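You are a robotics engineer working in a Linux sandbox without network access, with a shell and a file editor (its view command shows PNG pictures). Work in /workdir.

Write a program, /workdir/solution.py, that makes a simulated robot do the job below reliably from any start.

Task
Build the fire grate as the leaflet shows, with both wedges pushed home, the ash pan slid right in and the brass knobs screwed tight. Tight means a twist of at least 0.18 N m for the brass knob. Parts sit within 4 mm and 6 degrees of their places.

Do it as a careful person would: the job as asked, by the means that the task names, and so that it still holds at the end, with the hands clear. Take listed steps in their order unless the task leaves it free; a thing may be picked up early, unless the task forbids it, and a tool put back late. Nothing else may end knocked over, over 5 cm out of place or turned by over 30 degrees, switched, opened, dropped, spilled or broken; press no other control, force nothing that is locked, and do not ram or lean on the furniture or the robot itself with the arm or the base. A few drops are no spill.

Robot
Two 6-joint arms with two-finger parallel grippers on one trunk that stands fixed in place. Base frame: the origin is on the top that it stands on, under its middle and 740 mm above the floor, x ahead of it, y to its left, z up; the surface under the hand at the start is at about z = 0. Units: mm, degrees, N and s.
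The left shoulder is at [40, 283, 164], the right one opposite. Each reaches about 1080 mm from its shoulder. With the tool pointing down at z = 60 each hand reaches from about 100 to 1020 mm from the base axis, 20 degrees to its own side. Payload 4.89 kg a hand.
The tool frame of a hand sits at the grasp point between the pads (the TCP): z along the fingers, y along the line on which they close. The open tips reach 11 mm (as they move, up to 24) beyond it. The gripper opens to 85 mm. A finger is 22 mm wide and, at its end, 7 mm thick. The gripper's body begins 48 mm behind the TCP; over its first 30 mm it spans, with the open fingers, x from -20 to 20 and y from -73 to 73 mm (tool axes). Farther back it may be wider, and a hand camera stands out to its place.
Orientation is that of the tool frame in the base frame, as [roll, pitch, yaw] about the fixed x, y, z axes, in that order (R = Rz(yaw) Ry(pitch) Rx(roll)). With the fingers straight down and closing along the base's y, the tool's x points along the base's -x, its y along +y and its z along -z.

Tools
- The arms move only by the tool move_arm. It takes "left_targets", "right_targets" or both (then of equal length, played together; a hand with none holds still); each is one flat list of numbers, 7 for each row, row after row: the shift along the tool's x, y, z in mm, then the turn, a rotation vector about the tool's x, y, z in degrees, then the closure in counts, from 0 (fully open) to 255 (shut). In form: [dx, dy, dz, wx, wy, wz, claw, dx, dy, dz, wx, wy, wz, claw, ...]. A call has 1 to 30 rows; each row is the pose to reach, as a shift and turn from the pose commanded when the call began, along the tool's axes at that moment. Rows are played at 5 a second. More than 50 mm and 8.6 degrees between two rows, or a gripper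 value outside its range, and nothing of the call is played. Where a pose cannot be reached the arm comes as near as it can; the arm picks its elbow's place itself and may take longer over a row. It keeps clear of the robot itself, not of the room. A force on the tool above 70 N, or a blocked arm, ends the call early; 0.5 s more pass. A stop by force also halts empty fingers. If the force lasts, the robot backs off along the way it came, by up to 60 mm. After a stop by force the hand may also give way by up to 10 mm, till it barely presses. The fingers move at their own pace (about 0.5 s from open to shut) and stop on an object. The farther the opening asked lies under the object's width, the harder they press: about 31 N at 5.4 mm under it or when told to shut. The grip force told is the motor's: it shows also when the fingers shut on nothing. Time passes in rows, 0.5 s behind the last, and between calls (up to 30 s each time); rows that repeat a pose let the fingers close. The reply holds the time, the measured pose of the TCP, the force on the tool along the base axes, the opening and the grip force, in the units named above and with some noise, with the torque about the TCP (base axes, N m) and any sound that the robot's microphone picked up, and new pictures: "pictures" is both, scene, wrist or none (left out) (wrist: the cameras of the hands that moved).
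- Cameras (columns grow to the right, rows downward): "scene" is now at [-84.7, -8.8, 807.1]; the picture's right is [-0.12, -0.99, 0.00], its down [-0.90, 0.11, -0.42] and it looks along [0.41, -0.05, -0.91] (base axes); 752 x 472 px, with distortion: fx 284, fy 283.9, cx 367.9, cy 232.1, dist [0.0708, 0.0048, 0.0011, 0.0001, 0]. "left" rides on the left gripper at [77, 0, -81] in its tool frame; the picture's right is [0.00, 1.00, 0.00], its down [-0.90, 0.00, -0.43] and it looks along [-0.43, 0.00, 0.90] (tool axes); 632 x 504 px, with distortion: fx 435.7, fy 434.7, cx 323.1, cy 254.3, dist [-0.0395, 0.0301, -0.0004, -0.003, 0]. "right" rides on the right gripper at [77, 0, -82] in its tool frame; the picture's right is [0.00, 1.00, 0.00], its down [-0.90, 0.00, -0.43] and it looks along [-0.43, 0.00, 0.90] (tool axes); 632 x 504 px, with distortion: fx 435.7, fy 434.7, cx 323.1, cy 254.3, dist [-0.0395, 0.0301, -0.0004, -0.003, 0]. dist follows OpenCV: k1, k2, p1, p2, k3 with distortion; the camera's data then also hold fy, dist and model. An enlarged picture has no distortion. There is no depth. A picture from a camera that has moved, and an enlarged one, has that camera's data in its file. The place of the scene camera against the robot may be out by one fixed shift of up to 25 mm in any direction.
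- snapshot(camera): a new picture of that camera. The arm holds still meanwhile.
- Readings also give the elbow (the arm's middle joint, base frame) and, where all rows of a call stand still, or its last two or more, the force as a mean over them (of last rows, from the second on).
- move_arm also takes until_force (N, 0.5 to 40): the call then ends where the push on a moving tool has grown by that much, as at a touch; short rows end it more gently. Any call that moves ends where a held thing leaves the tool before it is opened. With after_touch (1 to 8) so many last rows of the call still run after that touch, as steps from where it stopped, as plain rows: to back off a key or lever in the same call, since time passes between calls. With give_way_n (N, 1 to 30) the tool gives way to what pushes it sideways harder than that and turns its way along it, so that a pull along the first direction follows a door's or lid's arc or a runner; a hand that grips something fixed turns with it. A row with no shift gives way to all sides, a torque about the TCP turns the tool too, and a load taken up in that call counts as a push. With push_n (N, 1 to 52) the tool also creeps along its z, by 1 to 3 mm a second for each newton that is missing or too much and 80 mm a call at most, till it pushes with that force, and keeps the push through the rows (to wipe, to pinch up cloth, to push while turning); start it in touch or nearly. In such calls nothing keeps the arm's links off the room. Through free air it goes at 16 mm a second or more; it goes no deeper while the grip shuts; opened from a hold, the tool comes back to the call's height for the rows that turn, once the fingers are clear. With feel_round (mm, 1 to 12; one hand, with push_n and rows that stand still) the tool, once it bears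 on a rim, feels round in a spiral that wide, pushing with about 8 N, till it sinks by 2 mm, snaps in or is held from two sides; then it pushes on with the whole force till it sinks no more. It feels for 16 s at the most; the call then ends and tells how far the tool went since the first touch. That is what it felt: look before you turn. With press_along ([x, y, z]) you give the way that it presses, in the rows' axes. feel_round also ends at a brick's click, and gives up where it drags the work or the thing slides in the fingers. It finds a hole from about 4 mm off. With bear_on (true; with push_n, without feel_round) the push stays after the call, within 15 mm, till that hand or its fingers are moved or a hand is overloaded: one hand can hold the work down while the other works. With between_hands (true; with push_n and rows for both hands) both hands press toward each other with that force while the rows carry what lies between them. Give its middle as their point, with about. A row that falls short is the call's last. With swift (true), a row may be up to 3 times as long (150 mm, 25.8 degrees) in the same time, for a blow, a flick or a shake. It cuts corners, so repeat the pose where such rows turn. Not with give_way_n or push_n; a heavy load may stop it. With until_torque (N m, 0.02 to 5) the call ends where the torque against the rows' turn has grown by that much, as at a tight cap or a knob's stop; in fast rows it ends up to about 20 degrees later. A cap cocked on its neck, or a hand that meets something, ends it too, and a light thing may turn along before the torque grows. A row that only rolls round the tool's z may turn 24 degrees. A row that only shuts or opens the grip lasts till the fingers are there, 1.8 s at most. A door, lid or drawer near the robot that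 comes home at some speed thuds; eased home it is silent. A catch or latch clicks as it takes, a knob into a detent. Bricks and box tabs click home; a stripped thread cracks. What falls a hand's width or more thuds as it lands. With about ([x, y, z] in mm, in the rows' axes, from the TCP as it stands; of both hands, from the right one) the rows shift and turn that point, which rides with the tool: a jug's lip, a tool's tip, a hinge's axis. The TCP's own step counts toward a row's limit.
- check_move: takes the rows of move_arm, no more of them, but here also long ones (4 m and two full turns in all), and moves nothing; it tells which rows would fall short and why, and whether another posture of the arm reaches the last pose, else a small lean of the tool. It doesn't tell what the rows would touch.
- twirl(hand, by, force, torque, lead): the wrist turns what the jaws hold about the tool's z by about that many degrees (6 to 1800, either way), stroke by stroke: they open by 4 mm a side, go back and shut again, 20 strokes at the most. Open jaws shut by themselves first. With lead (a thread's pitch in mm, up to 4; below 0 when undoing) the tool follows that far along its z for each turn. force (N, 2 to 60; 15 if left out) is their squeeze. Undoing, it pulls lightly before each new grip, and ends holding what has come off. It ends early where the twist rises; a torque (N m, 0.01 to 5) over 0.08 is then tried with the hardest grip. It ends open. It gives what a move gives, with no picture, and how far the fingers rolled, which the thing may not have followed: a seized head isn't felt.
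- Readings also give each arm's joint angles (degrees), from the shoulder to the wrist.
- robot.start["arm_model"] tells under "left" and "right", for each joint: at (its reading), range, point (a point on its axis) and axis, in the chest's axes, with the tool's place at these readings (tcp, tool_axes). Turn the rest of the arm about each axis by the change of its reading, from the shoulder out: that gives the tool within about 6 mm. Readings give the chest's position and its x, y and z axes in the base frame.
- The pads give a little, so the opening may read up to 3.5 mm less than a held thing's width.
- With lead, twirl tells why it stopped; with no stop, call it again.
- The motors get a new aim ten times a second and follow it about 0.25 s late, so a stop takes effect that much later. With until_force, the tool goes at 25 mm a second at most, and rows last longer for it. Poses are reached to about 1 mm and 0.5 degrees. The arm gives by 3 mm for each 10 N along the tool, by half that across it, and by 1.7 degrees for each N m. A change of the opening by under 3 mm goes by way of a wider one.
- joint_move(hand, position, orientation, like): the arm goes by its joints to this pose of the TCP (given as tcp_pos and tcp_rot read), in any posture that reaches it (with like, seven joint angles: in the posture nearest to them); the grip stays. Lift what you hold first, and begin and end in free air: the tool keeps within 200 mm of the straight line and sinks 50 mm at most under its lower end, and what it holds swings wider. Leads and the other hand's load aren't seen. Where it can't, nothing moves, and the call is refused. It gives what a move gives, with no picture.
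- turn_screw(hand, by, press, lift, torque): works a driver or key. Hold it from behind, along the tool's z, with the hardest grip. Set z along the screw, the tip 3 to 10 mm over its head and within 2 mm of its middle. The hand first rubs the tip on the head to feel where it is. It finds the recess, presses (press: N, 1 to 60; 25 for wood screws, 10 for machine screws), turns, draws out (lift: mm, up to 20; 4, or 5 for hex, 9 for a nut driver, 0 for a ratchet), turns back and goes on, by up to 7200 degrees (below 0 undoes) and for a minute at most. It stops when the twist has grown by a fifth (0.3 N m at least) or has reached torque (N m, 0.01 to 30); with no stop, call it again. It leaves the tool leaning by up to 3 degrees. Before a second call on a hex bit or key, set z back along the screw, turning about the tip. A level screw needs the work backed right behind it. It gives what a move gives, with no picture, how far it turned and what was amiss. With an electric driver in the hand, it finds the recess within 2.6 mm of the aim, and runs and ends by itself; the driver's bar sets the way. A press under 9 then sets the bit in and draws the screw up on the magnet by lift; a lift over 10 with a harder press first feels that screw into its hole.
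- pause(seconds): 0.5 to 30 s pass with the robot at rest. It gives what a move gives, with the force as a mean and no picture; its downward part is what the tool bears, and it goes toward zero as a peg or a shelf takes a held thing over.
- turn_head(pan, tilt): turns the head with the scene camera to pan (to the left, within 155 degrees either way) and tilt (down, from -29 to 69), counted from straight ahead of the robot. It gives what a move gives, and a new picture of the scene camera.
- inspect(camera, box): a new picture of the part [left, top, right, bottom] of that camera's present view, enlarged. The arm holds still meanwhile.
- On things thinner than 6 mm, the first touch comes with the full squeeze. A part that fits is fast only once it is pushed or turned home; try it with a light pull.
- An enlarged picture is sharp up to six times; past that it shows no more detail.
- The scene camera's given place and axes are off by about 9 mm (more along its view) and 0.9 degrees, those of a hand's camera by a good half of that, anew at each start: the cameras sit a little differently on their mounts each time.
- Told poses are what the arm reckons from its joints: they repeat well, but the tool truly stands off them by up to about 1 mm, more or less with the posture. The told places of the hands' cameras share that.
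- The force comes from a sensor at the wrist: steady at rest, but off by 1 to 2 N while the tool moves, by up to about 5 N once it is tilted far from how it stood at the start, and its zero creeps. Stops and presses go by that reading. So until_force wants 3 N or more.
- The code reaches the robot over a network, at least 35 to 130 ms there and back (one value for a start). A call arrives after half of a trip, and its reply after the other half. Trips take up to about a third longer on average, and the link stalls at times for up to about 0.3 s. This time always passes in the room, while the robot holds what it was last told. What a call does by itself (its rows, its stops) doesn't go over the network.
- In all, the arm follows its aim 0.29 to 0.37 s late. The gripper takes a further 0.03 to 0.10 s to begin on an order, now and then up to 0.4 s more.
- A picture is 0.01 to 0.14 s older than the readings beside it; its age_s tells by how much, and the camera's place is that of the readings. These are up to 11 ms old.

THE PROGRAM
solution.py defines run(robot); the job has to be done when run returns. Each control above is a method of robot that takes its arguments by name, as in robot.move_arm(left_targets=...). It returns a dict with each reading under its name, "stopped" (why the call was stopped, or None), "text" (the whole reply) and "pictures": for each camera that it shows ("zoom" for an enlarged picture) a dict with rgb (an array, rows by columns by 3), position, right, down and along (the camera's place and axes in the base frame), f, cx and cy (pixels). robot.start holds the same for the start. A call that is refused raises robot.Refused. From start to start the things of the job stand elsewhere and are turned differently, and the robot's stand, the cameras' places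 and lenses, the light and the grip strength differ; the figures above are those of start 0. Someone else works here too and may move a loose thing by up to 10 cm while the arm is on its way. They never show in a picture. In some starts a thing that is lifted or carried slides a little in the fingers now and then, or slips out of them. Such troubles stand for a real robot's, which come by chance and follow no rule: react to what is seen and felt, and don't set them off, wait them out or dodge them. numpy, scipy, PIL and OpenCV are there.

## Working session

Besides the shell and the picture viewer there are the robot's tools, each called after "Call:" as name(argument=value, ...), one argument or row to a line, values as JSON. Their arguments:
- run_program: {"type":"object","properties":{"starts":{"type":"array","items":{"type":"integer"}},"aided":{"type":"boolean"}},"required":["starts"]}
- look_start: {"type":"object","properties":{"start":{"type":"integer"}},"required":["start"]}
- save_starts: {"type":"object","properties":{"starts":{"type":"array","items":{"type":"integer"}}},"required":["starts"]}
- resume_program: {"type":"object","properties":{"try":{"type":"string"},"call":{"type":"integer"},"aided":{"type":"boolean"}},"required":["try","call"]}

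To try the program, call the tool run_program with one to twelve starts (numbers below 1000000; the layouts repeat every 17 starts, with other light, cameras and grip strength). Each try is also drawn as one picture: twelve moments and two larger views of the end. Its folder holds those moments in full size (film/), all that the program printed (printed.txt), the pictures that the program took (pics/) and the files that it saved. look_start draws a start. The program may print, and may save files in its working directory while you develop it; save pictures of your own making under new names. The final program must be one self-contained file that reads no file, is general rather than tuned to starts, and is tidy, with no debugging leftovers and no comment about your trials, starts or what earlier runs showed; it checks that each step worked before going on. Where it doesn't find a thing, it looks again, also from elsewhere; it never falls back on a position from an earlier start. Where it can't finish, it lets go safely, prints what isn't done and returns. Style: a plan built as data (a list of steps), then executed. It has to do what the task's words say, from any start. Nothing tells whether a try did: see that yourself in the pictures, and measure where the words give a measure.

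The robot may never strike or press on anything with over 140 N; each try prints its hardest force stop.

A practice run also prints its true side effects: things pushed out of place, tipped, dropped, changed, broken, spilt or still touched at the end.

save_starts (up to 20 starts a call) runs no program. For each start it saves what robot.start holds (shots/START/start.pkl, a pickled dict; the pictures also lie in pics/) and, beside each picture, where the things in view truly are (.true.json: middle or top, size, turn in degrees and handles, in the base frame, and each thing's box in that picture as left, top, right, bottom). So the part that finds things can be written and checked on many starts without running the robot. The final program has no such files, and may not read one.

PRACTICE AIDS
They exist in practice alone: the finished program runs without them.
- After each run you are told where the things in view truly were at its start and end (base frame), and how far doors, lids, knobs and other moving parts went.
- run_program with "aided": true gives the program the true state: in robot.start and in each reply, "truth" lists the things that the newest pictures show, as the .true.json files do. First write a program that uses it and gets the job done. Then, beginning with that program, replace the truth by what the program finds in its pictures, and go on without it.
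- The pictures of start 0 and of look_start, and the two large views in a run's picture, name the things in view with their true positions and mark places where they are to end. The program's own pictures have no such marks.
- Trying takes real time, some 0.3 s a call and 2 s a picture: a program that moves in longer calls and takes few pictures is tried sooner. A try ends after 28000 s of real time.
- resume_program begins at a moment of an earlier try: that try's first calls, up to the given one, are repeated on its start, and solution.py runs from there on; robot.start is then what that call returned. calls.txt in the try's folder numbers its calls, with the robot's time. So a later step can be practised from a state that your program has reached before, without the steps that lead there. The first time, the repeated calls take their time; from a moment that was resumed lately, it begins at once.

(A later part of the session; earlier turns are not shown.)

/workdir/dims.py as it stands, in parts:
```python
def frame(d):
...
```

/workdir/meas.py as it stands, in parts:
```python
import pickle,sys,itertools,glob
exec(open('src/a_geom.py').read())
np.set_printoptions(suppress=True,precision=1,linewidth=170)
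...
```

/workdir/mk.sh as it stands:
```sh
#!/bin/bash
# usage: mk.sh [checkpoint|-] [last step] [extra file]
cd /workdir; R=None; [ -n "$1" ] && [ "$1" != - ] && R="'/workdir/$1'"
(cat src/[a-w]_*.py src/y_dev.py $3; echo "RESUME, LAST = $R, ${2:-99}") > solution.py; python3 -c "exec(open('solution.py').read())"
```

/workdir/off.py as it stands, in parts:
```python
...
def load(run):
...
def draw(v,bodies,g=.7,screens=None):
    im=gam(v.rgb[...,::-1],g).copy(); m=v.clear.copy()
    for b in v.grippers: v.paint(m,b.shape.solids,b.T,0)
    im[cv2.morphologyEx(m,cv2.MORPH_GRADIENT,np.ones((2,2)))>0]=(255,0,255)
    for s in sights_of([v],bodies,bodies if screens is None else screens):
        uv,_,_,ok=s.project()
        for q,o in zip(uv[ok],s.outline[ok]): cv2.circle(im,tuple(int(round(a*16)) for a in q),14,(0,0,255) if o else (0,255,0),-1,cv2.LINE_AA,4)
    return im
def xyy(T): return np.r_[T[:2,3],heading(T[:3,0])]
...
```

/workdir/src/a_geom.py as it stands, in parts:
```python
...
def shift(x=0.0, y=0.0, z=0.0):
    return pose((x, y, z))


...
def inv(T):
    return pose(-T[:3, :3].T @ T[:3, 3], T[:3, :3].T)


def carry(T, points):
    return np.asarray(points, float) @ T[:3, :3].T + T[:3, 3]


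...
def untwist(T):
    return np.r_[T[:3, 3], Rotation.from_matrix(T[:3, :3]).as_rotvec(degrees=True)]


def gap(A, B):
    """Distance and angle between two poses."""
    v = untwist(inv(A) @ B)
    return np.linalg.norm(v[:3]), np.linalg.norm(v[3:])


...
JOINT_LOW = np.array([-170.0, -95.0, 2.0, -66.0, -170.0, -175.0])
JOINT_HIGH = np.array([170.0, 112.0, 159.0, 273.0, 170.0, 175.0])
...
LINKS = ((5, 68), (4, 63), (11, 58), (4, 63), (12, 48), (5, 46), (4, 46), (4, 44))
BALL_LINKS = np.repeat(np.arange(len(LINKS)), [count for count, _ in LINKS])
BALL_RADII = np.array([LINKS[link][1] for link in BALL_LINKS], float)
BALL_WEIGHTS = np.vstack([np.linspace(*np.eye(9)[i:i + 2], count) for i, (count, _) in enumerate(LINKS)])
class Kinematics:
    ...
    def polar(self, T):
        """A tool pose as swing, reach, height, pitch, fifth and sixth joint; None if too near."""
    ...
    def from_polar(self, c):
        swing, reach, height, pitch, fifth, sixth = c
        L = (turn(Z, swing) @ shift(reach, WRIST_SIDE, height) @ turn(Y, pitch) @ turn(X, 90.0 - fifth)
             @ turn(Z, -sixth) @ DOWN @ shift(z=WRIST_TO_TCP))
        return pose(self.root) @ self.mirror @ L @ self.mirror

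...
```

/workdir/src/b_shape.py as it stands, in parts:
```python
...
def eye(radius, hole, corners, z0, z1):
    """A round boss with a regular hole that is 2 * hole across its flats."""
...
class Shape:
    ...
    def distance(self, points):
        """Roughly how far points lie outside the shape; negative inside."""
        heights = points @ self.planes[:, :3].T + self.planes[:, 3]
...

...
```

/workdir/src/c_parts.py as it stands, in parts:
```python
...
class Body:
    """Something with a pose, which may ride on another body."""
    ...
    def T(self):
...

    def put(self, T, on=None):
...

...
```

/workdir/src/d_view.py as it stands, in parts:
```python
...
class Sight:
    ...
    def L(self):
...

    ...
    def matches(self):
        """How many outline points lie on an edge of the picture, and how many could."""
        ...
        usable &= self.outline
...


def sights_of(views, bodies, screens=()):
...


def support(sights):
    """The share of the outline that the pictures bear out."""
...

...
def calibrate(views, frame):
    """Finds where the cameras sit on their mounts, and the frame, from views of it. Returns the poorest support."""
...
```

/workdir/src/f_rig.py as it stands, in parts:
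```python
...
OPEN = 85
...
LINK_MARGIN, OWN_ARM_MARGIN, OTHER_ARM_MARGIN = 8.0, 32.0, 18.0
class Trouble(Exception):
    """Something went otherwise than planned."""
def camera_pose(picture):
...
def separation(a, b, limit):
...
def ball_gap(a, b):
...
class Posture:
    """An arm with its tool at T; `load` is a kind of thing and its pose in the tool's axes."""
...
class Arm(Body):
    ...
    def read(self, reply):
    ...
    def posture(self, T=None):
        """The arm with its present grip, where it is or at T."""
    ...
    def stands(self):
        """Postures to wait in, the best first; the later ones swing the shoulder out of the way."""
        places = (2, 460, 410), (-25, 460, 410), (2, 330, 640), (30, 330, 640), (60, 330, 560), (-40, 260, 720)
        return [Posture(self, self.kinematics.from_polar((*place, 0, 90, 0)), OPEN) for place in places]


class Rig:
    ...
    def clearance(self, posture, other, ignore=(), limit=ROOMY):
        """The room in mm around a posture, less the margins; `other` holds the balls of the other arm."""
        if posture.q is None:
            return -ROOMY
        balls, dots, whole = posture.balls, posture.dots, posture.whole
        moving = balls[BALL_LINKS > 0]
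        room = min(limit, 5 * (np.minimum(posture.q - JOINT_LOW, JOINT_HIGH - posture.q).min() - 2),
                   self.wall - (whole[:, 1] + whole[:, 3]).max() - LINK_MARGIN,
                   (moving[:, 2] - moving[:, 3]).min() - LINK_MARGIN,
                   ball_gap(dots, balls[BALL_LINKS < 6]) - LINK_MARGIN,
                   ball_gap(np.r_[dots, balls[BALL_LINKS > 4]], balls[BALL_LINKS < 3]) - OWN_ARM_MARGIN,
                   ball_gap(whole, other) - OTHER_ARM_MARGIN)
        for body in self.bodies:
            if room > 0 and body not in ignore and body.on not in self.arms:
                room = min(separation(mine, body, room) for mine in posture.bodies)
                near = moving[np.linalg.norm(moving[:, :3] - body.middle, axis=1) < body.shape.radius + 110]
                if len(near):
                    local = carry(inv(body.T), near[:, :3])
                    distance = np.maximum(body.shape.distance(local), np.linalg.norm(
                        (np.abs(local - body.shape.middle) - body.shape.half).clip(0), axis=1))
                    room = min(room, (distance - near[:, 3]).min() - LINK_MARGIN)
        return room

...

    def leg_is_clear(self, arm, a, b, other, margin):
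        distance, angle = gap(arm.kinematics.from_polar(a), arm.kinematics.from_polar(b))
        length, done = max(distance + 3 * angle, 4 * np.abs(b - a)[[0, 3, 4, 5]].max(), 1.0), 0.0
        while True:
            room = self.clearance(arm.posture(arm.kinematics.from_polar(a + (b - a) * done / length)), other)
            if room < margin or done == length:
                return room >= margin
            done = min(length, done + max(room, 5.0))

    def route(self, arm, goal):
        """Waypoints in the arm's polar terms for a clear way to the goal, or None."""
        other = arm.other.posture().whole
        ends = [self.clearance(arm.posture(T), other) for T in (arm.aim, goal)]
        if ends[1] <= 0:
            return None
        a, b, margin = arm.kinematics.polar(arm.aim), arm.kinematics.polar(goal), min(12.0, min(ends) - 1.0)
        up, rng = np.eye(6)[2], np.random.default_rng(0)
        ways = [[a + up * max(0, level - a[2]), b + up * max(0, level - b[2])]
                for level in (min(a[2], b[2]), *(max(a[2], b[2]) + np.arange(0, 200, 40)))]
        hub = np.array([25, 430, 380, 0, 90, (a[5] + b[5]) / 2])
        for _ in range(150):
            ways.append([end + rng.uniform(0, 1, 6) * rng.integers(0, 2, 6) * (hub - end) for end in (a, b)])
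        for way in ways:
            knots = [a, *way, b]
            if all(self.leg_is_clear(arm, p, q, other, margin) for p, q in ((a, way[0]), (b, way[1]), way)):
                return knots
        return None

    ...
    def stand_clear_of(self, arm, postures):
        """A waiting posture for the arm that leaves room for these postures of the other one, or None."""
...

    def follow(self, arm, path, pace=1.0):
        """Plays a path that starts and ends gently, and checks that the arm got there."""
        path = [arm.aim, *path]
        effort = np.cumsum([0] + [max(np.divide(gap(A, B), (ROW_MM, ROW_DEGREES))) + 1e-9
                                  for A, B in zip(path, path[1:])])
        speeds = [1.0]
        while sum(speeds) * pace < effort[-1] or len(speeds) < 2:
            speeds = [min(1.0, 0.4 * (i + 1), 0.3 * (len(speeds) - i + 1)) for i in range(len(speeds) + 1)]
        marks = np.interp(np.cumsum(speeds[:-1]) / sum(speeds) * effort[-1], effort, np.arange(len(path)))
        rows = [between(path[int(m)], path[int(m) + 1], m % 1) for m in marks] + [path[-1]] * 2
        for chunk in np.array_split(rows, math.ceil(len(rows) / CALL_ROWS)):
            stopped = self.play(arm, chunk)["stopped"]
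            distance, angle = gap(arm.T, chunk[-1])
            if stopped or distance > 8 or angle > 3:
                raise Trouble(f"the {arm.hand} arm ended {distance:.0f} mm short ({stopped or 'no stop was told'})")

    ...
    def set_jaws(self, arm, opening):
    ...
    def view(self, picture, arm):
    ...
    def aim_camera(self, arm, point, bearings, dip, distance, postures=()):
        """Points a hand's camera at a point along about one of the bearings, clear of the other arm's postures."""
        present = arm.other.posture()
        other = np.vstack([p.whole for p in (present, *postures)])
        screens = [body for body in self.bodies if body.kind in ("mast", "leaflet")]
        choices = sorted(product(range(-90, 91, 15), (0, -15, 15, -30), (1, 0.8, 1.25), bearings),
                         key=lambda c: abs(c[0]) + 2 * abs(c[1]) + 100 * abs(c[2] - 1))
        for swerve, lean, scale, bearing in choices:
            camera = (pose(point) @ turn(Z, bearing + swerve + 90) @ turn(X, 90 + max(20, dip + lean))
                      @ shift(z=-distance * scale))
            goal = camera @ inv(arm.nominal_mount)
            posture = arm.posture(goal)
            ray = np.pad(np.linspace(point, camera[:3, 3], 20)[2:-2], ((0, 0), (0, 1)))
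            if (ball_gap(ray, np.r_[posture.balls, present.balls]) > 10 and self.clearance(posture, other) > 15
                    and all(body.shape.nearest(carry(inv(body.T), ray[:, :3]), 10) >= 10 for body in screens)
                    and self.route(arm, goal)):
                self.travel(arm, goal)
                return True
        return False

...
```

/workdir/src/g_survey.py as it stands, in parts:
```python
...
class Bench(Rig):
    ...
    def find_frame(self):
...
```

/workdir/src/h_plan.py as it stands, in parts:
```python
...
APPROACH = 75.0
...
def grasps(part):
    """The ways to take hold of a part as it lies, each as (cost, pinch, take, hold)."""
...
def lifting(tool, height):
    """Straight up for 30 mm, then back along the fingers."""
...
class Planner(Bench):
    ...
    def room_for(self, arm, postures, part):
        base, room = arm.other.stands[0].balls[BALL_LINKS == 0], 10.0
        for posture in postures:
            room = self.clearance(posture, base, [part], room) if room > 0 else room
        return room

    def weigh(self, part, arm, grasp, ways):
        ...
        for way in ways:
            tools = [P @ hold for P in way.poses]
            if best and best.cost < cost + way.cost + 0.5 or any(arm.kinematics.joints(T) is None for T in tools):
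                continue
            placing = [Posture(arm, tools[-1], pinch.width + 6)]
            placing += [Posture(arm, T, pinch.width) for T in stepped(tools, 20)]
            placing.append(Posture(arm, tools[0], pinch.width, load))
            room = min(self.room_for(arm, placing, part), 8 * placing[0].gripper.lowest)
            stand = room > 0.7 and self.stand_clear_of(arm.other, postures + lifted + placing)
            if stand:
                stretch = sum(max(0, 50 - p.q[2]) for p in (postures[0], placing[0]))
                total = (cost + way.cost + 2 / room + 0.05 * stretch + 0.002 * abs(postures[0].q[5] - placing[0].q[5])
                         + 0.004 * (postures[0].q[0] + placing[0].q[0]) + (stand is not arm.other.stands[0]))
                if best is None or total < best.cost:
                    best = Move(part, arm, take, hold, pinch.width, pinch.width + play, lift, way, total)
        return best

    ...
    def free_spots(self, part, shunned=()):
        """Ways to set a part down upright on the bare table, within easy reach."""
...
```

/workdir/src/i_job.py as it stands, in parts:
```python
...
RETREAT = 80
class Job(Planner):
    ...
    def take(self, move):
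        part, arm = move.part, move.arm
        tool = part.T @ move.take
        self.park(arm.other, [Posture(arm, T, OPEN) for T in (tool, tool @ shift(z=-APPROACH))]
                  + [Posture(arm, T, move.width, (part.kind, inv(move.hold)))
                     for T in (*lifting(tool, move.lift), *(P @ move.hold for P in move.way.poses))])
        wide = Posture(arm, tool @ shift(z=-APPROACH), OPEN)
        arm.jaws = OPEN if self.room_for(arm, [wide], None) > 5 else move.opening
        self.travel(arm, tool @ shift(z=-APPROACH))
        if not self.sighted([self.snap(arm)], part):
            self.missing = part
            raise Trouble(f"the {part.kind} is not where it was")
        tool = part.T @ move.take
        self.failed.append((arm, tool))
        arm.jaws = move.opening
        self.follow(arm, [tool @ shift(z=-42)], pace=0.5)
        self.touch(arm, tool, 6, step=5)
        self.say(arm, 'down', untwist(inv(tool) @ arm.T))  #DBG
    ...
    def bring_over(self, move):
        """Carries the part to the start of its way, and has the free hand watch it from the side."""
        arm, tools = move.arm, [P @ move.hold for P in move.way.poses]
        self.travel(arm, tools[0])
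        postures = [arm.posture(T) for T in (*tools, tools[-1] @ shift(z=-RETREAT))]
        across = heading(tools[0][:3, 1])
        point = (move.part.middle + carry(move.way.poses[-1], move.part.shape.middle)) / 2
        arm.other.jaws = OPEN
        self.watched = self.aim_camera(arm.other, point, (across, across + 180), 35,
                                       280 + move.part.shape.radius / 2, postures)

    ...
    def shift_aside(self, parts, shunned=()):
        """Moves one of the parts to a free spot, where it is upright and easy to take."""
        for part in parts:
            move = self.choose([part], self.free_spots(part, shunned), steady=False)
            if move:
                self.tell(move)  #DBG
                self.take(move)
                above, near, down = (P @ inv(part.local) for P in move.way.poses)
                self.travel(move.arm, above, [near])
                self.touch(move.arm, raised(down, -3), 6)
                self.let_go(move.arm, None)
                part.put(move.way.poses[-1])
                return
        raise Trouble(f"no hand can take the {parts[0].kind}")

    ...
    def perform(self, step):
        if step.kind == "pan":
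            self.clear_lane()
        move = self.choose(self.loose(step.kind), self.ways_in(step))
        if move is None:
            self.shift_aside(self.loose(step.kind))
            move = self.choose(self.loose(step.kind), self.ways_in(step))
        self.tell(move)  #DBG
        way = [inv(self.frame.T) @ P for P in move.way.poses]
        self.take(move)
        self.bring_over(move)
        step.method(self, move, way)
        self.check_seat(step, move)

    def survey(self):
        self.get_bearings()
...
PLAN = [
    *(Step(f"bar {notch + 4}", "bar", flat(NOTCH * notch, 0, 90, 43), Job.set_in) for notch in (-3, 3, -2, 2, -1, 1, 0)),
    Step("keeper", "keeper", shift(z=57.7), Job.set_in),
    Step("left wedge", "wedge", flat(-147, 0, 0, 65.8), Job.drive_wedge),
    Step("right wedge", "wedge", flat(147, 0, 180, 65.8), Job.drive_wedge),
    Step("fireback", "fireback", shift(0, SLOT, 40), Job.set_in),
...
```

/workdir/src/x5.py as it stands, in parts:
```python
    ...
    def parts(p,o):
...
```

```bash
cd /workdir; ls runs/010_start7/pics | head -30 | tr '\n' ' '; cat runs/010_start7/pics/$(ls runs/010_start7/pics | grep 'left.json' | sed -n 2p); echo; head -14 runs/010_start7/calls.txt | cut -c1-100; cat off.py; python3 - <<'EOF'
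import pickle
f=open('/workdir/runs/012_start12/log.pkl','rb'); L=[]
while True:
    try: L.append(pickle.load(f))
    except EOFError: break
n,name,kw,r=L[-1]; print(n,name,r.keys()); print(r['text'][:300]); print(r['pictures']); print(r['truth'][:2])
EOF
```

```text
000_left.json 000_left.png 000_right.json 000_right.png 000_scene.json 000_scene.png 003_zoom.json 003_zoom.png 004_zoom.json 004_zoom.png 007_right.json 007_right.png 010_right.json 010_right.png 012_right.json 012_right.png 015_right.json 015_right.png 017_zoom.json 017_zoom.png 018_zoom.json 018_zoom.png 019_zoom.json 019_zoom.png 020_zoom.json 020_zoom.png 021_zoom.json 021_zoom.png 023_zoom.json 023_zoom.png {"position": [373.5, 198.3, 305.8], "right": [0.3412, -0.9399, -0.0057], "down": [-0.7191, -0.2649, 0.6424], "along": [-0.6053, -0.2151, -0.7664], "f": 435.7, "cx": 323.1, "cy": 254.3, "fy": 434.7, "dist": [-0.0395, 0.0301, -0.0004, -0.003, 0], "model": "radial", "age_s": 0.046}
1 2.7 s move_arm
2 4.8 s move_arm
3 4.9 s inspect
4 6.2 s inspect
5 10.7 s move_arm
6 10.8 s snapshot
7 14.6 s move_arm
8 14.7 s snapshot
9 18.5 s move_arm
10 18.6 s snapshot
11 22.4 s move_arm
12 22.5 s snapshot
13 25.5 s move_arm
14 26.9 s inspect
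import pickle,sys,time,glob,os
for f in sorted(glob.glob('/workdir/src/[a-w]_*.py')): exec(compile(open(f).read(),f,'exec'))
from tile import tile,gam
np.set_printoptions(suppress=True,precision=2,linewidth=170)
M0=twist([77,0,-81,-20,-20,88.38])
KIN={h:Kinematics(h,(60,420*(1 if h=='left' else -1),164)) for h in HANDS}
def told(p):
    u,_,w=np.linalg.svd(np.c_[p['right'],p['down'],p['along']]); return pose(p['position'],u@w)
def load(run):
    L=pickle.load(open(f'/workdir/runs/{run}/log.pkl','rb'))
    mounts={h:Body('mount',M0.copy()) for h in HANDS}; mounts['scene']=Body('mount',told(L[0]['pic']))
    st=pickle.load(open(f'/workdir/shots/{run.split("start")[1]}/start.pkl','rb'))
    V=[]
    for l in L:
        both=l.get('both') or {h:pose(st[h+'_tcp_pos'])@DOWN for h in HANDS}
        balls=np.vstack([KIN[h].balls(KIN[h].joints(both[h]),both[h]) for h in HANDS])
        gs=[Body('gripper',both[h]) for h in HANDS]
        for g in gs: g.shape=gripper_shape(85)
        tool=np.eye(4) if l['cam']=='scene' else pose(l['tcp'][:3,3],told(l['pic'])[:3,:3]@M0[:3,:3].T)
        v=View(l['pic'],tool,mounts[l['cam']],balls,gs); v.tag=l['tag']; v.cam=l['cam']; v.told=told(l['pic']); V.append(v)
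    return V,mounts
def draw(v,bodies,g=.7,screens=None):
    im=gam(v.rgb[...,::-1],g).copy(); m=v.clear.copy()
    for b in v.grippers: v.paint(m,b.shape.solids,b.T,0)
    im[cv2.morphologyEx(m,cv2.MORPH_GRADIENT,np.ones((2,2)))>0]=(255,0,255)
    for s in sights_of([v],bodies,bodies if screens is None else screens):
        uv,_,_,ok=s.project()
        for q,o in zip(uv[ok],s.outline[ok]): cv2.circle(im,tuple(int(round(a*16)) for a in q),14,(0,0,255) if o else (0,255,0),-1,cv2.LINE_AA,4)
    return im
def xyy(T): return np.r_[T[:2,3],heading(T[:3,0])]
def loadcal(s):
    V,M=load(f'006_start{s}'); m,F=pickle.load(open('/workdir/cal.pkl','rb'))[s]
    for k in M: M[k].local=m[k]
    return V,M,Body('frame',F)
def ray(v,u,w): return v.T[:3,3],unit(v.T[:3,:3]@np.r_[((u,w)-v.centre)/v.focal,1])
def tri(*o):
    A=np.zeros((3,3));b=np.zeros(3)
    for n,u,w in o:
        c,d=ray(n,u,w); P=np.eye(3)-np.outer(d,d); A+=P; b+=P@c
    return np.linalg.solve(A,b)
def on(v,u,w,ax=2,val=0):
    c,d=ray(v,u,w); return c+d*(val-c[ax])/d[ax]
415 inspect dict_keys(['stopped', 'text', '1.49 times; it has an f, cx and cy of its own', 'truth', 'pictures'])
1.49 times; it has an f, cx and cy of its own
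{'zoom': {'position': array([533.5, -86.9, 292.8]), 'right': array([ 1.690e-02, -9.999e-01,  8.000e-04]), 'down': array([-0.576 , -0.0091,  0.8174]), 'along': array([-0.8173, -0.0144, -0.576 ]), 'f': 647.3, 'cx': 310.5, 'cy': 300.9, 'age_s': 0.04}}
[{'name': 'grate frame', 'centre': [367.0, 32.0, 44.0], 'size': [271.0, 211.0, 87.0], 'yaw': -89.0, 'tilt': 0, 'foot_top_z': [0.0, 87.0]}, {'name': 'grate bar', 'centre': [372.0, 64.0, 63.0], 'size': [159.0, 12.0, 41.0], 'yaw': -179.0, 'tilt': 0, 'foot_top_z': [43.0, 84.0]}]
```

```bash
cd /workdir; cat >> off.py <<'EOF'
import json
class Dummy:
    class Refused(Exception): pass
    def __init__(s,start): s.start=start
def start_of(run):
    p=f'/workdir/runs/{run}/start.pkl'
    return pickle.load(open(p if os.path.exists(p) else f'/workdir/shots/{run.split("start")[1]}/start.pkl','rb'))
def pic(path):
    d=json.load(open(path[:-4]+'.json')); d['rgb']=cv2.imread(path)[...,::-1].copy(); return d
def pic_views(job,run,lo,hi):
    V=[]
    for f in sorted(glob.glob(f'/workdir/runs/{run}/pics/*.png'))[3:][lo:hi]:
        p=pic(f); cam=f.split('_')[-1][:-4]
        for a in job.arms: a.local=camera_pose(p)@inv(a.nominal_mount) if a.hand==cam else a.stands[0].gripper.T
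        V.append(job.view(p,{a.hand:a for a in job.arms}.get(cam))); V[-1].cam=cam
    return V
EOF
ls runs/010_start7/pics/*.png | sed 's/.*\///' | head -30 | tr '\n' ' '
cat > t.py <<'EOF'
from off import *
for s in map(int,sys.argv[1:]):
    run=f'010_start{s}'; job=Job(Dummy(start_of(run))); c=pickle.load(open(f'runs/{run}/ck00.pkl','rb'))
    V=pic_views(job,run,0,10); job.table.local=c['table']; job.zoom=lambda *a:V[0]
    F=job.find_frame(); print(s,[v.cam[0] for v in V],xyy(F.T))
    print(calibrate(V[1:],F),xyy(F.T),[round(float(support(sights_of([v],[F]))),2) for v in V[1:]])
    for a,(m,_,_) in zip(job.arms,c['arms']): print(untwist(inv(a.nominal_mount)@a.mount.T),untwist(inv(a.nominal_mount)@m))
    if s==7: cv2.imwrite('v/a.jpg',cv2.resize(np.vstack([np.hstack([draw(v,[F]) for v in V[i:i+2]]) for i in (2,4)]),None,fx=.9,fy=.9))
EOF
python3 t.py 7 14 12
```

```text
000_left.png 000_right.png 000_scene.png 003_zoom.png 004_zoom.png 007_right.png 010_right.png 012_right.png 015_right.png 017_zoom.png 018_zoom.png 019_zoom.png 020_zoom.png 021_zoom.png 023_zoom.png 024_zoom.png 025_zoom.png 029_left.png 033_left.png 036_left.png 038_left.png 042_right.png 046_right.png 049_right.png 051_right.png 056_left.png 058_left.png 061_left.png 065_left.png 068_left.png    frame [np.float64(0.39), np.float64(0.43), np.float64(0.35), np.float64(0.97)]
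7 ['z', 'z', 'r', 'r', 'r', 'r', 'z', 'z', 'z', 'z'] [384.95 -69.87 -96.86]
0.9421221864951769 [411.21 -49.08 -96.31] [0.96, 0.96, 0.96, 0.94, 0.98, 0.97, 0.98, 0.96, 0.97]
[0. 0. 0. 0. 0. 0.] [0. 0. 0. 0. 0. 0.]
[ 0.27  1.33 -4.6   0.03 -0.27 -0.34] [ 1.04  2.24 -3.97  0.03 -0.28 -0.35]
   frame [np.float64(0.31), np.float64(0.49), np.float64(0.34), np.float64(0.97)]
14 ['z', 'z', 'l', 'l', 'l', 'l', 'r', 'r', 'r', 'r'] [426.54  44.43 -87.36]
0.9111111111111111 [422.86  49.55 -87.24] [0.97, 0.93, 0.97, 0.91, 0.98, 0.94, 0.96, 0.97, 0.98]
[-2.48  4.97 -4.42 -0.22  0.43 -0.14] [-3.13  4.61 -4.33 -0.21  0.48 -0.21]
[ 5.34  0.58  5.34 -0.04 -0.19  0.08] [ 6.11  0.44  5.44 -0.04 -0.15  0.01]
   frame [np.float64(0.34), np.float64(0.64), np.float64(0.36), np.float64(0.96)]
12 ['z', 'z', 'l', 'l', 'l', 'l', 'r', 'r', 'r', 'r'] [362.59  14.07 -88.21]
0.9190031152647975 [371.99  31.06 -88.89] [0.96, 0.96, 0.97, 0.92, 0.97, 0.95, 0.97, 0.94, 0.97]
[-3.03  0.69 -4.51  0.04  0.12  0.18] [-2.84  0.69 -4.82  0.05  0.12  0.22]
[-7.67  0.01  2.98  0.27  0.17 -0.22] [-6.51  0.35  3.51  0.24  0.16 -0.19]
```

```bash
cd /workdir; cat >> off.py <<'EOF'
def job_at(run,ck=0,cls=None,robot=None):
    c=pickle.load(open(f'/workdir/runs/{run}/ck{ck:02d}.pkl','rb')); job=(cls or Job)(robot or Dummy(start_of(run)))
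    job.bodies=[Body(k,T) for k,T,_ in c['bodies']]
    for b,(_,_,on) in zip(job.bodies,c['bodies']):
        b.on=None if on is None else job.bodies[on]
        if b.kind in('frame','leaflet'): setattr(job,b.kind,b)
    job.table.local,job.wall,job.head.local=c['table'],c['wall'],c['head']
    for a,(m,aim,jaws) in zip(job.arms,c['arms']): a.read(c['last']); a.mount.local,a.aim,a.jaws=m,aim,jaws
    return job
EOF
cat > t.py <<'EOF'
from off import *
run='010_start14'; job=job_at(run); V=pic_views(job,run,14,26); print([v.cam[0] for v in V],[round(v.grain,2) for v in V])
for b in job.bodies[2:]:
    print('%-16s'%b.kind,*['%3d/%-3d'%tuple(np.sum([(0,0)]+[s.matches() for s in sights_of([v],[b],job.bodies)],0)) for v in V])
cv2.imwrite('v/a.jpg',np.hstack([draw(V[0],job.bodies[2:])[:472],draw(V[-1],job.bodies[2:])[:472]]))
EOF
python3 t.py
```

```text
['z', 'z', 'z', 'z', 'l', 'l', 'l', 'l', 'r', 'r', 'r', 'r'] [0.19, 0.22, 0.17, 0.18, 0.18, 0.17, 0.16, 0.21, 0.17, 0.18, 0.19, 0.21]
frame            222/225 236/239 137/138 209/209  54/75    0/0     0/0    79/189  13/51    0/0     0/0    20/80 
fireback holder   11/62    0/0     0/0     0/0     0/0     0/0     0/0     0/0     0/0     0/0    23/36   71/72 
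fireback          50/136   0/0     0/0     0/0     0/0     0/0     0/0     0/0     0/0     0/0    30/30  117/144
post holder       34/110   0/0    41/100   0/0     0/0     0/0     0/0     0/0     0/0    62/85   65/108  75/97 
post              88/107   0/0    21/21    0/0     0/0     0/0     0/0     0/0     0/0     9/42   63/86   28/43 
post              60/106   0/0    34/36    0/0     0/0     0/0     0/0     0/0     0/0     3/10   93/96   71/81 
pan                0/0   152/197   0/0     0/0     0/0     0/0    39/62  126/189   0/0     0/0     0/0     0/0  
keeper           210/236   0/0   143/149   0/0     0/0     0/0     0/0     0/0     0/0    32/103 101/215 186/244
plain rail        19/101   0/0    52/221   0/0     0/0     0/0     0/0     0/0    92/167 187/223  68/149   0/0  
twisted rail       0/0     0/0   118/197  61/70   61/61    0/0     0/0     0/0   124/203  92/198  31/60    0/0  
bar                0/0    38/43    0/1   115/128 109/139 141/142  48/48    0/0     0/0     0/0     0/0     0/0  
bar                0/0     0/0    30/47   84/108 142/142 117/119   0/0     0/0     9/34    0/0     0/0     0/0  
bar                0/0    43/47    0/0    43/48    0/0    90/112 142/144  45/65    0/0     0/0     0/0     0/0  
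bar                0/0   109/125   0/0   109/121   0/0   132/142 125/140  41/93    0/0     0/0     0/0     0/0  
bar               35/54    0/0    98/127 107/127 101/139   0/0     0/0     0/0    16/102   0/0     0/0     0/0  
bar                0/0   121/142   0/0   117/142  91/116 130/139  54/77    0/0     0/0     0/0     0/0     0/0  
bar                0/0    95/143  11/19   87/143   0/0    40/90   48/54   77/77    0/0     0/0     0/0     0/0  
knob              28/42    0/0     0/0     0/0     0/0     0/0     0/0     0/0     0/0     0/0     0/0    40/41 
knob              28/42    0/0    40/42    0/0     0/0     0/0     0/0     0/0     0/0     4/19    0/0     8/9  
wedge             85/113   0/0    50/66    0/0     0/0     0/0     0/0     0/0     0/0     0/0     0/0    90/100
wedge             85/110   0/0    69/110   0/0     0/0     0/0     0/0     0/0     0/0    58/108  40/92   75/94 
```

View /workdir/v/a.jpg

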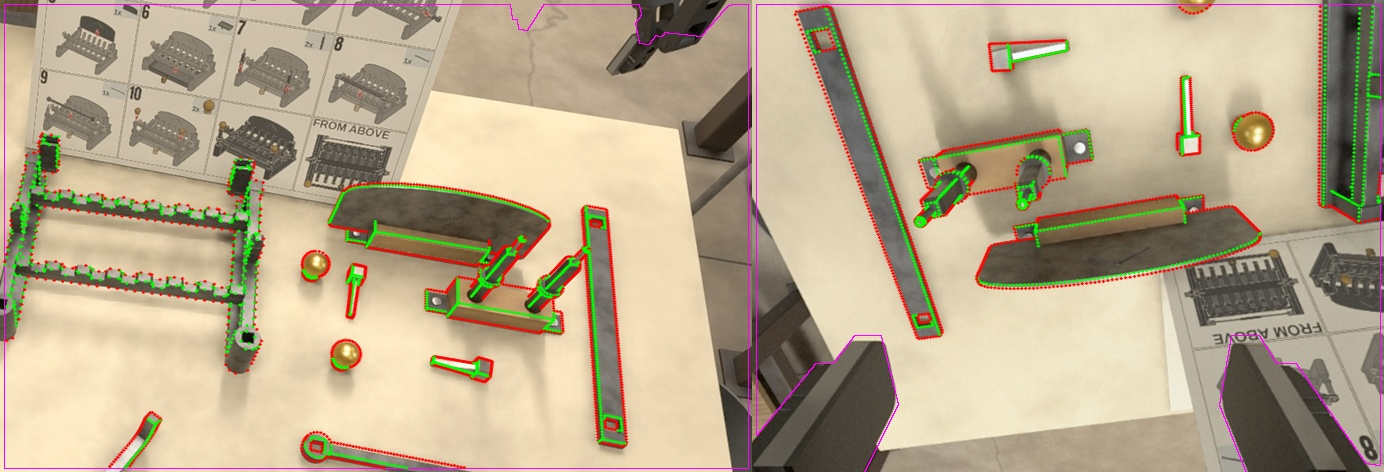

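```bash
cd /workdir; cat > sim.py <<'EOF'
"""Kinematic dry run of the planner: python3 sim.py [-v] run..."""
from off import *
import traceback
VERB='-v' in sys.argv
class Dry(Job):
    rows=0; calls=0
    def note(s,*a): pass
    say=note
    def tell(s,m):
        s.moves.append('%s%s%.0f'%(m.part.kind[:2],m.arm.hand[0].upper(),m.cost))
        if VERB: print('   move',m.part.kind,m.part.T[:3,3].round(),m.arm.hand,'at',m.hold[:3,3],'z',m.take[:3,2],'x',m.take[:3,0],'open',m.opening,'cost %.1f'%m.cost)
    def call(s,name,**kw): return dict(stopped='tight',text='')
    def play(s,arm,poses,**o):
        s.rows+=len(poses); s.calls+=1; arm.local=arm.aim=poses[-1]
        arm.opening=np.array(float(max(arm.jaws,s.width))); return dict(stopped=None,text='')
    def take(s,m):
        s.width=m.width; super().take(m)
    def sighted(s,*a): return True
    def snap(s,*a): return None
    zoom=measure_grip=snap
    def check_seat(s,step,move):
        s.set_jaws(move.arm,OPEN); s.moves[-1]+='' if s.watched else '!'
    def lower(s,move,way,**k): s.play(move.arm,[s.frame.T@way[-1]@inv(move.part.local)])
def go(run):
    job=job_at(run,0,Dry); job.width=0; job.moves=[]; t=time.time()
    for st in PLAN:
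        try: job.perform(st if st.kind=='pan' else st._replace(method=Job.set_in))
        except Exception as e:
            job.moves.append('FAIL %s: %r @%s'%(st.name,e,'/'.join(f.name for f in traceback.extract_tb(e.__traceback__)[1:]))); break
    print(run,'%.0fs rows %d'%(time.time()-t,job.rows),*job.moves,flush=True); return job
if __name__=='__main__':
    for run in sys.argv[1:]:
        if run!='-v': go(run)
EOF
export OMP_NUM_THREADS=1; (python3 sim.py 010_start1 010_start2 010_start3 010_start5 & python3 sim.py 010_start10 010_start12 010_start14; wait)
```

```text
010_start1 18s rows 759 baR2 baR2 baL2 baL2 baL3 baL3 baR3 keL3 weR1 FAIL left wedge: Trouble('no clear way for the right arm') @perform/bring_over/travel
010_start10 19s rows 1902 baL2 baR2 baL2 baR2 baR3 baL4 baL5 keR5 weL2 weR2 fiR1 paL1 poR1 poR1 plR2 twL3 knL1 knL1
010_start2 3s rows 176 baR2 baR2 baL1 FAIL bar 2: Trouble('no clear way for the left arm') @perform/take/take/travel
010_start12 18s rows 1462 baL2 baR2 baL2 baL2 baR3 baL2 baR3 keR2 weL3 weR5 fiR1 paL1 poR1 poR1 plL2 FAIL plain rail: Trouble('no clear way for the right arm') @perform/take/take/park/travel
010_start3 21s rows 1450 baR2 baR2 baL1 baR2 baR2 baR2 baR3 keL3 weR1 weR2 fiR1 paL1 poR1 poR1 plL5 FAIL plain rail: Trouble('no clear way for the right arm') @perform/take/take/park/travel
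010_start14 10s rows 865 baR2 baL2 baL1 baL1 baL2 baR2 baL2 keR2 weL3 FAIL right wedge: Trouble('no hand can take the wedge') @perform/shift_aside
010_start5 19s rows 1513 baL2 baL2 baL1 baR2 baL2 baR3 baL3 keL3 weL2 weR1 fiR1 paL1 poR1 poR1 plL2 FAIL twisted rail: Trouble('no hand can take the twisted rail') @perform/shift_aside
```

```bash
cd /workdir; cat >> off.py <<'EOF'
def why(self,p,other,ignore=()):
    if p.q is None: return 'reach'
    balls,dots,whole=p.balls,p.dots,p.whole; moving=balls[BALL_LINKS>0]; m=np.minimum(p.q-JOINT_LOW,JOINT_HIGH-p.q)
    r={'joint%d'%m.argmin():5*(m.min()-2),'wall':self.wall-(whole[6:,1]+whole[6:,3]).max()-LINK_MARGIN,'table':(moving[:,2]-moving[:,3]).min()-LINK_MARGIN,
       'wrist':ball_gap(dots,balls[BALL_LINKS<6])-LINK_MARGIN,'own':ball_gap(np.r_[dots,balls[BALL_LINKS>4]],balls[BALL_LINKS<3])-OWN_ARM_MARGIN,'other':ball_gap(whole,other)-OTHER_ARM_MARGIN}
    for i,b in enumerate(self.bodies):
        if b not in ignore and b.on not in self.arms:
            r[b.kind+str(i)]=min(separation(x,b,30) for x in p.bodies); l=carry(inv(b.T),moving[:,:3])
            r['link-'+b.kind+str(i)]=(np.maximum(b.shape.distance(l),np.linalg.norm((np.abs(l-b.shape.middle)-b.shape.half).clip(0),axis=1))-moving[:,3]).min()-LINK_MARGIN
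    k=min(r,key=r.get); return '%s:%.0f'%(k,r[k])
EOF
cat > t.py <<'EOF'
from sim import *
def travel(s,arm,goal,then=()):
    if s.route(arm,goal) is None:
        o=arm.other.posture().whole; a,b=arm.kinematics.polar(arm.aim),arm.kinematics.polar(goal); print(arm.hand,a,b,'other',arm.other.kinematics.polar(arm.other.T))
        for up in (0,80): print(*[why(s,arm.posture(arm.kinematics.from_polar(c+np.eye(6)[2]*up)),o) for c in np.linspace(a,b,10)])
    Job.travel(s,arm,goal,then)
Dry.travel=travel
def shift_aside(s,parts,shunned=()):
    try: Job.shift_aside(s,parts,shunned)
    except Trouble:
        from collections import Counter
        p=parts[0]; print(p.kind,xyy(p.T),'spots',len(s.free_spots(p)))
        for arm in s.arms:
            base=arm.other.stands[0].balls[BALL_LINKS==0]
            print(arm.hand,[why(s,Posture(arm,p.T@g[2],g[1].width+5),base,[p]) for g in grasps(p)[:14]])
        raise
Dry.shift_aside=shift_aside
for r in sys.argv[1:]: go('010_start'+r)
EOF
export OMP_NUM_THREADS=1; python3 t.py 1 2 12 > /tmp/a & python3 t.py 14 5 > /tmp/b; wait; cat /tmp/a /tmp/b
```

```text
right [ -2.08 258.86 165.62  -0.    90.    54.16] [ 50.85 691.4  196.42  -0.    90.   151.21] other [  2.   460.   410.    -0.    90.   -62.61]
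post6:27 knob19:29 mast0:30 fireback4:26 frame2:5 frame2:2 bar13:1 bar17:1 bar12:14 other:-3
mast0:30 mast0:30 mast0:30 mast0:30 mast0:30 mast0:30 mast0:30 mast0:30 other:11 other:-0
010_start1 22s rows 759 baR2 baR2 baL2 baL2 baL3 baL3 baR3 keL3 weR1 FAIL left wedge: Trouble('no clear way for the right arm') @perform/bring_over/travel/travel
left [  7.36 357.36 276.71  -4.83  60.84 -80.36] [-55.09 265.74 181.64  -0.    90.   132.01] other [   2.  460.  410.   -0.   90. -120.]
mast0:30 mast0:30 mast0:30 mast0:30 mast0:30 mast0:30 mast0:30 mast0:30 mast0:30 wall:-1
mast0:30 mast0:30 mast0:30 mast0:30 mast0:30 mast0:30 mast0:30 mast0:30 mast0:30 wall:-1
010_start2 4s rows 176 baR2 baR2 baL1 FAIL bar 2: Trouble('no clear way for the left arm') @perform/take/take/travel/travel
right [ 36.5  369.72 274.44  -0.    90.   125.42] [  2. 460. 410.  -0.  90. 120.] other [  35.24  689.92  305.61   24.57   73.02 -147.35]
mast0:30 other:11 other:-11 other:-12 other:-16 other:-22 other:-49 other:-35 other:-8 other:23
mast0:30 other:19 other:-8 other:-14 other:-17 other:-18 other:-25 other:-21 other:-2 other:24
010_start12 24s rows 1462 baL2 baR2 baL2 baL2 baR3 baL2 baR3 keR2 weL3 weR5 fiR1 paL1 poR1 poR1 plL2 FAIL plain rail: Trouble('no clear way for the right arm') @perform/take/take/park/travel/travel
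wedge [ 360.76 -318.41   82.44] spots 28
left []
right []
010_start14 14s rows 865 baR2 baL2 baL1 baL1 baL2 baR2 baL2 keR2 weL3 FAIL right wedge: Trouble('no hand can take the wedge') @perform/shift_aside/shift_aside
twisted rail [ 144.24 -262.41   88.79] spots 28
left ['other:0', 'mast0:30', 'other:-9', 'other:21', 'other:11', 'mast0:30', 'other:-16', 'other:4', 'other:23', 'mast0:30', 'other:-20', 'other:-6', 'other:11', 'mast0:30']
right ['reach', 'reach', 'reach', 'reach', 'reach', 'reach', 'reach', 'reach', 'joint2:-9', 'joint2:-9', 'reach', 'reach', 'reach', 'reach']
010_start5 23s rows 1513 baL2 baL2 baL1 baR2 baL2 baR3 baL3 keL3 weL2 weR1 fiR1 paL1 poR1 poR1 plL2 FAIL twisted rail: Trouble('no hand can take the twisted rail') @perform/shift_aside/shift_aside
```

```bash
cd /workdir; python3 - <<'EOF'
p='src/f_rig.py'; s=open(p).read()
a=s.index("    def route(self, arm, goal):"); b=s.index("    def follow(self, arm, path")
s=s[:a]+'''    def route(self, arm, goal, other):
        """A clear path to the goal past a posture of the other arm, or None."""
        first, last = (min(12.0, self.clearance(arm.posture(T), other.whole) - 1.0) for T in (arm.aim, goal))
        if last <= -1:
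            return None
        a, b = arm.kinematics.polar(arm.aim), arm.kinematics.polar(goal)
        up, rng = np.eye(6)[2], np.random.default_rng(0)
        hub = np.array([25, 430, 380, 0, 90, (a[5] + b[5]) / 2])
        level = [[a + up * max(0, height - a[2]), b + up * max(0, height - b[2])]
                 for height in (min(a[2], b[2]), *(max(a[2], b[2]) + np.arange(0, 200, 30)))]
        roundabout = [[end + rng.uniform(0, 1, 6) * rng.integers(0, 2, 6) * (hub - end) for end in (a, b)]
                      for _ in range(100)]
        for margin, ways in ((22.0, level), (max(2.0, min(first, last)), level + roundabout)):
            for p, q in ways:
                legs = (a, p, first), (p, q, margin), (q, b, last)
                if all(self.leg_is_clear(arm, other.whole, *leg) for leg in legs[::2] + legs[1:2]):
                    return [arm.kinematics.from_polar(c) for leg in legs for c in np.linspace(*leg[:2], 25)]
        return None

    def stands_clear_of(self, arm, postures):
        """The arm's waiting postures that leave room for these postures of the other one."""
        for stand in arm.stands:
            if (all(ball_gap(p.whole, stand.whole) > OTHER_ARM_MARGIN + 1 for p in postures)
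                    and self.clearance(stand, arm.other.base) > 5):
                yield stand

    def travel(self, arm, goal, later=()):
        """Goes through free air to the goal. The other arm first makes way for that and for the later postures."""
        for stand in self.stands_clear_of(arm.other, [arm.posture(goal), *later]):
            path = self.route(arm, goal, stand)
            if path and self.reach(arm.other, stand.gripper.T):
                return self.follow(arm, path)
        raise Trouble(f"there is no clear way for the {arm.hand} arm")

    def reach(self, arm, goal):
        """Goes to the goal if the way is clear while the other arm stays. True if it is there."""
        if sum(gap(arm.T, goal)) < 4:
            return True
        path = self.route(arm, goal, arm.other.posture())
        if path:
            self.follow(arm, path)
        return path is not None

    def park(self, arm):
        if not self.reach(arm, arm.stands[0].gripper.T):
            self.travel(arm, arm.stands[0].gripper.T)

'''+s[b:]
s=s.replace("def leg_is_clear(self, arm, a, b, other, margin):","def leg_is_clear(self, arm, other, a, b, margin):")
s=s.replace("""                    and self.route(arm, goal)):
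                self.travel(arm, goal)
""","""                    and self.reach(arm, goal)):
""")
s=s.replace("self.wall - (whole[:, 1] + whole[:, 3]).max()","self.wall - (whole[FIXED_BALLS:, 1] + whole[FIXED_BALLS:, 3]).max()")
s=s.replace("""        places = (2, 460, 410), (-25, 460, 410), (2, 330, 640), (30, 330, 640), (60, 330, 560), (-40, 260, 720)
        return [Posture(self, self.kinematics.from_polar((*place, 0, 90, 0)), OPEN) for place in places]
""","""        places = ((2, 460, 410), (-25, 460, 410), (2, 330, 640), (30, 330, 640), (60, 330, 560), (-40, 260, 720),
                  (-75, 380, 500), (-110, 380, 500), (100, 260, 720))
        return [Posture(self, self.kinematics.from_polar((*place, 0, 90, 0)), OPEN) for place in places]

    @property
    def base(self):
        return self.stands[0].balls[:FIXED_BALLS]
""")
open(p,'w').write(s)
p='src/a_geom.py'; s=open(p).read()
s=s.replace("BALL_RADII =","FIXED_BALLS = LINKS[0][0] + 1\nBALL_RADII =",1); open(p,'w').write(s)
p='src/h_plan.py'; s=open(p).read()
s=s.replace("""        base, room = arm.other.stands[0].balls[BALL_LINKS == 0], 10.0
""","        room = 10.0\n").replace("self.clearance(posture, base,","self.clearance(posture, arm.other.base,")
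s=s.replace("self.stand_clear_of(arm.other, postures + lifted + placing)","next(self.stands_clear_of(arm.other, postures + lifted), None)")
s=s.replace("            if stand:\n","            if stand and any(self.stands_clear_of(arm.other, placing)):\n")
open(p,'w').write(s)
p='src/i_job.py'; s=open(p).read()
a=s.index("        self.park(arm.other, [Posture"); b=s.index("        if not self.sighted(")
s=s[:a]+'''        if self.room_for(arm, [Posture(arm, tool @ shift(z=-APPROACH), OPEN)], None) < 5:
            self.set_jaws(arm, move.opening)
        load = part.kind, inv(move.hold)
        self.travel(arm, tool @ shift(z=-APPROACH),
                    [Posture(arm, tool, move.opening), *(Posture(arm, T, move.width, load) for T in lifting(tool, move.lift))])
'''+s[b:]
s=s.replace("""        self.travel(arm, tools[0])
        postures = [arm.posture(T) for T in (*tools, tools[-1] @ shift(z=-RETREAT))]
""","""        postures = [arm.posture(T) for T in (*tools, tools[-1] @ shift(z=-RETREAT))]
        self.travel(arm, tools[0], postures)
""").replace("        arm.other.jaws = OPEN\n","")
s=s.replace("""                self.travel(move.arm, above, [near])
""","""                self.travel(move.arm, above, [move.arm.posture(down)])
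                self.follow(move.arm, [near])
""").replace("""                part.put(move.way.poses[-1])
""","""                part.put(move.way.poses[-1])
                self.set_jaws(move.arm, OPEN)
""")
s=s.replace("        self.check_seat(step, move)\n","        self.check_seat(step, move)\n        self.park(move.arm.other)\n")
open(p,'w').write(s)
EOF
export OMP_NUM_THREADS=1; (python3 sim.py 010_start1 010_start2 010_start3 & python3 sim.py 010_start10 010_start12 010_start5; wait)
cat > src/x7.py <<'EOF'
def experiment(job):
    job.park(job.arms[0])
EOF
./mk.sh runs/012_start12/ck14.pkl 99 src/x7.py
```

```text
010_start10 25s rows 2196 baL2 baR2 baL2 baR2 baR3 baL4 baL5 keR5 weL2 weR2 fiR1 paL1 poR1 poR1 plR2 twL3 knL1 knL1
010_start1 29s rows 1833 baR2 baR2 baL2 baL2 baL3 baL3 baR3 keL3 weR1 weR2 fiR1 paL1 poR1 poR1 plL3 FAIL twisted rail: Trouble('no hand can take the twisted rail') @perform/shift_aside
010_start12 23s rows 2282 baL2 baR2 baL2 baL2 baR3 baL2 baR3 keR2 weL3 weR5 fiR1 paL1 poR1 poR1 plL2 twL3 knL1 knR1
010_start2 22s rows 2229 baR2 baR2 baL1 baL2 baL2 baL2 baL6 keR2 weL1 weR2 fiR1 paL1 poR1 poR1 plL2 twL3 knL1 knR1
010_start5 22s rows 1772 baL2 baL2 baL1 baR2 baL2 baR3 baL3 keL3 weL2 weR1 fiR1 paL1 poR1 poR1 plL2 FAIL twisted rail: Trouble('no hand can take the twisted rail') @perform/shift_aside
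010_start3 27s rows 1853 baR2 baR2 baL1 baR2 baR2 baR2 baR3 keL3 weR1 weR2 fiR1 paL1 poR1 poR1 plL5 FAIL twisted rail: Trouble('no hand can take the twisted rail') @perform/shift_aside
```

Call:
resume_program(
  try="runs/012_start12",
  call=415,
  aided=true,
)

```text
start 12: the program ran to its end; ended at 1211 s after 97 calls; force stops 0; side effects: none; picture: runs/013_start12/film.png
truly, at the start (base frame, mm): grate frame middle [367.0, 32.0, 44.0], turned -89.0 degrees; grate bar middle [313.0, 434.0, 20.0], turned -178.0 degrees; grate bar middle [307.0, 400.0, 20.0], turned 1.0 degrees; grate bar middle [190.0, 132.0, 20.0], turned 82.0 degrees; grate bar middle [186.0, 322.0, 20.0], turned 94.0 degrees; grate bar middle [302.0, 353.0, 20.0], turned 10.0 degrees; grate bar middle [316.0, 274.0, 20.0], turned 22.0 degrees; flat keeper middle [307.0, -273.0, 4.0], turned -88.0 degrees; bright wedge middle [373.0, -179.0, 9.0], turned 136.0 degrees; front post middle [445.0, -306.0, 69.0], turned -90.0 degrees; bright wedge middle [395.0, -273.0, 9.0], turned -87.0 degrees; front post middle [445.0, -364.0, 69.0], turned -90.0 degrees; plain rail middle [254.0, -273.0, 6.0], turned -90.0 degrees; twisted rail middle [132.0, -179.0, 6.0], turned -65.0 degrees; arched fireback middle [515.0, -260.0, 54.0], turned -90.0 degrees; ash pan middle [547.0, 353.0, 14.0], turned 34.0 degrees
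truly, at the end (base frame, mm): grate frame middle [367.0, 32.0, 44.0], turned -89.0 degrees; grate bar middle [372.0, 64.0, 63.0], turned -179.0 degrees; grate bar middle [373.0, -30.0, 63.0], turned 1.0 degrees; grate bar middle [373.0, 1.0, 63.0], turned 1.0 degrees; grate bar middle [371.0, 94.0, 63.0], turned -179.0 degrees; grate bar middle [372.0, 32.0, 63.0], turned 1.0 degrees; grate bar middle [373.0, -61.0, 63.0], turned 1.0 degrees; grate bar middle [371.0, 126.0, 63.0], turned 1.0 degrees; flat keeper middle [373.0, 33.0, 62.0], turned -89.0 degrees; bright wedge middle [371.0, 154.0, 75.0], turned 91.0 degrees; front post middle [273.0, 153.0, 83.0], turned -2.0 degrees; bright wedge middle [373.0, -90.0, 75.0], turned -89.0 degrees; front post middle [277.0, -91.0, 83.0], turned -93.0 degrees; plain rail middle [275.0, 31.0, 86.0], turned -89.0 degrees; twisted rail middle [275.0, 32.0, 132.0], turned -89.0 degrees; arched fireback middle [465.0, 33.0, 86.0], turned -89.0 degrees
```

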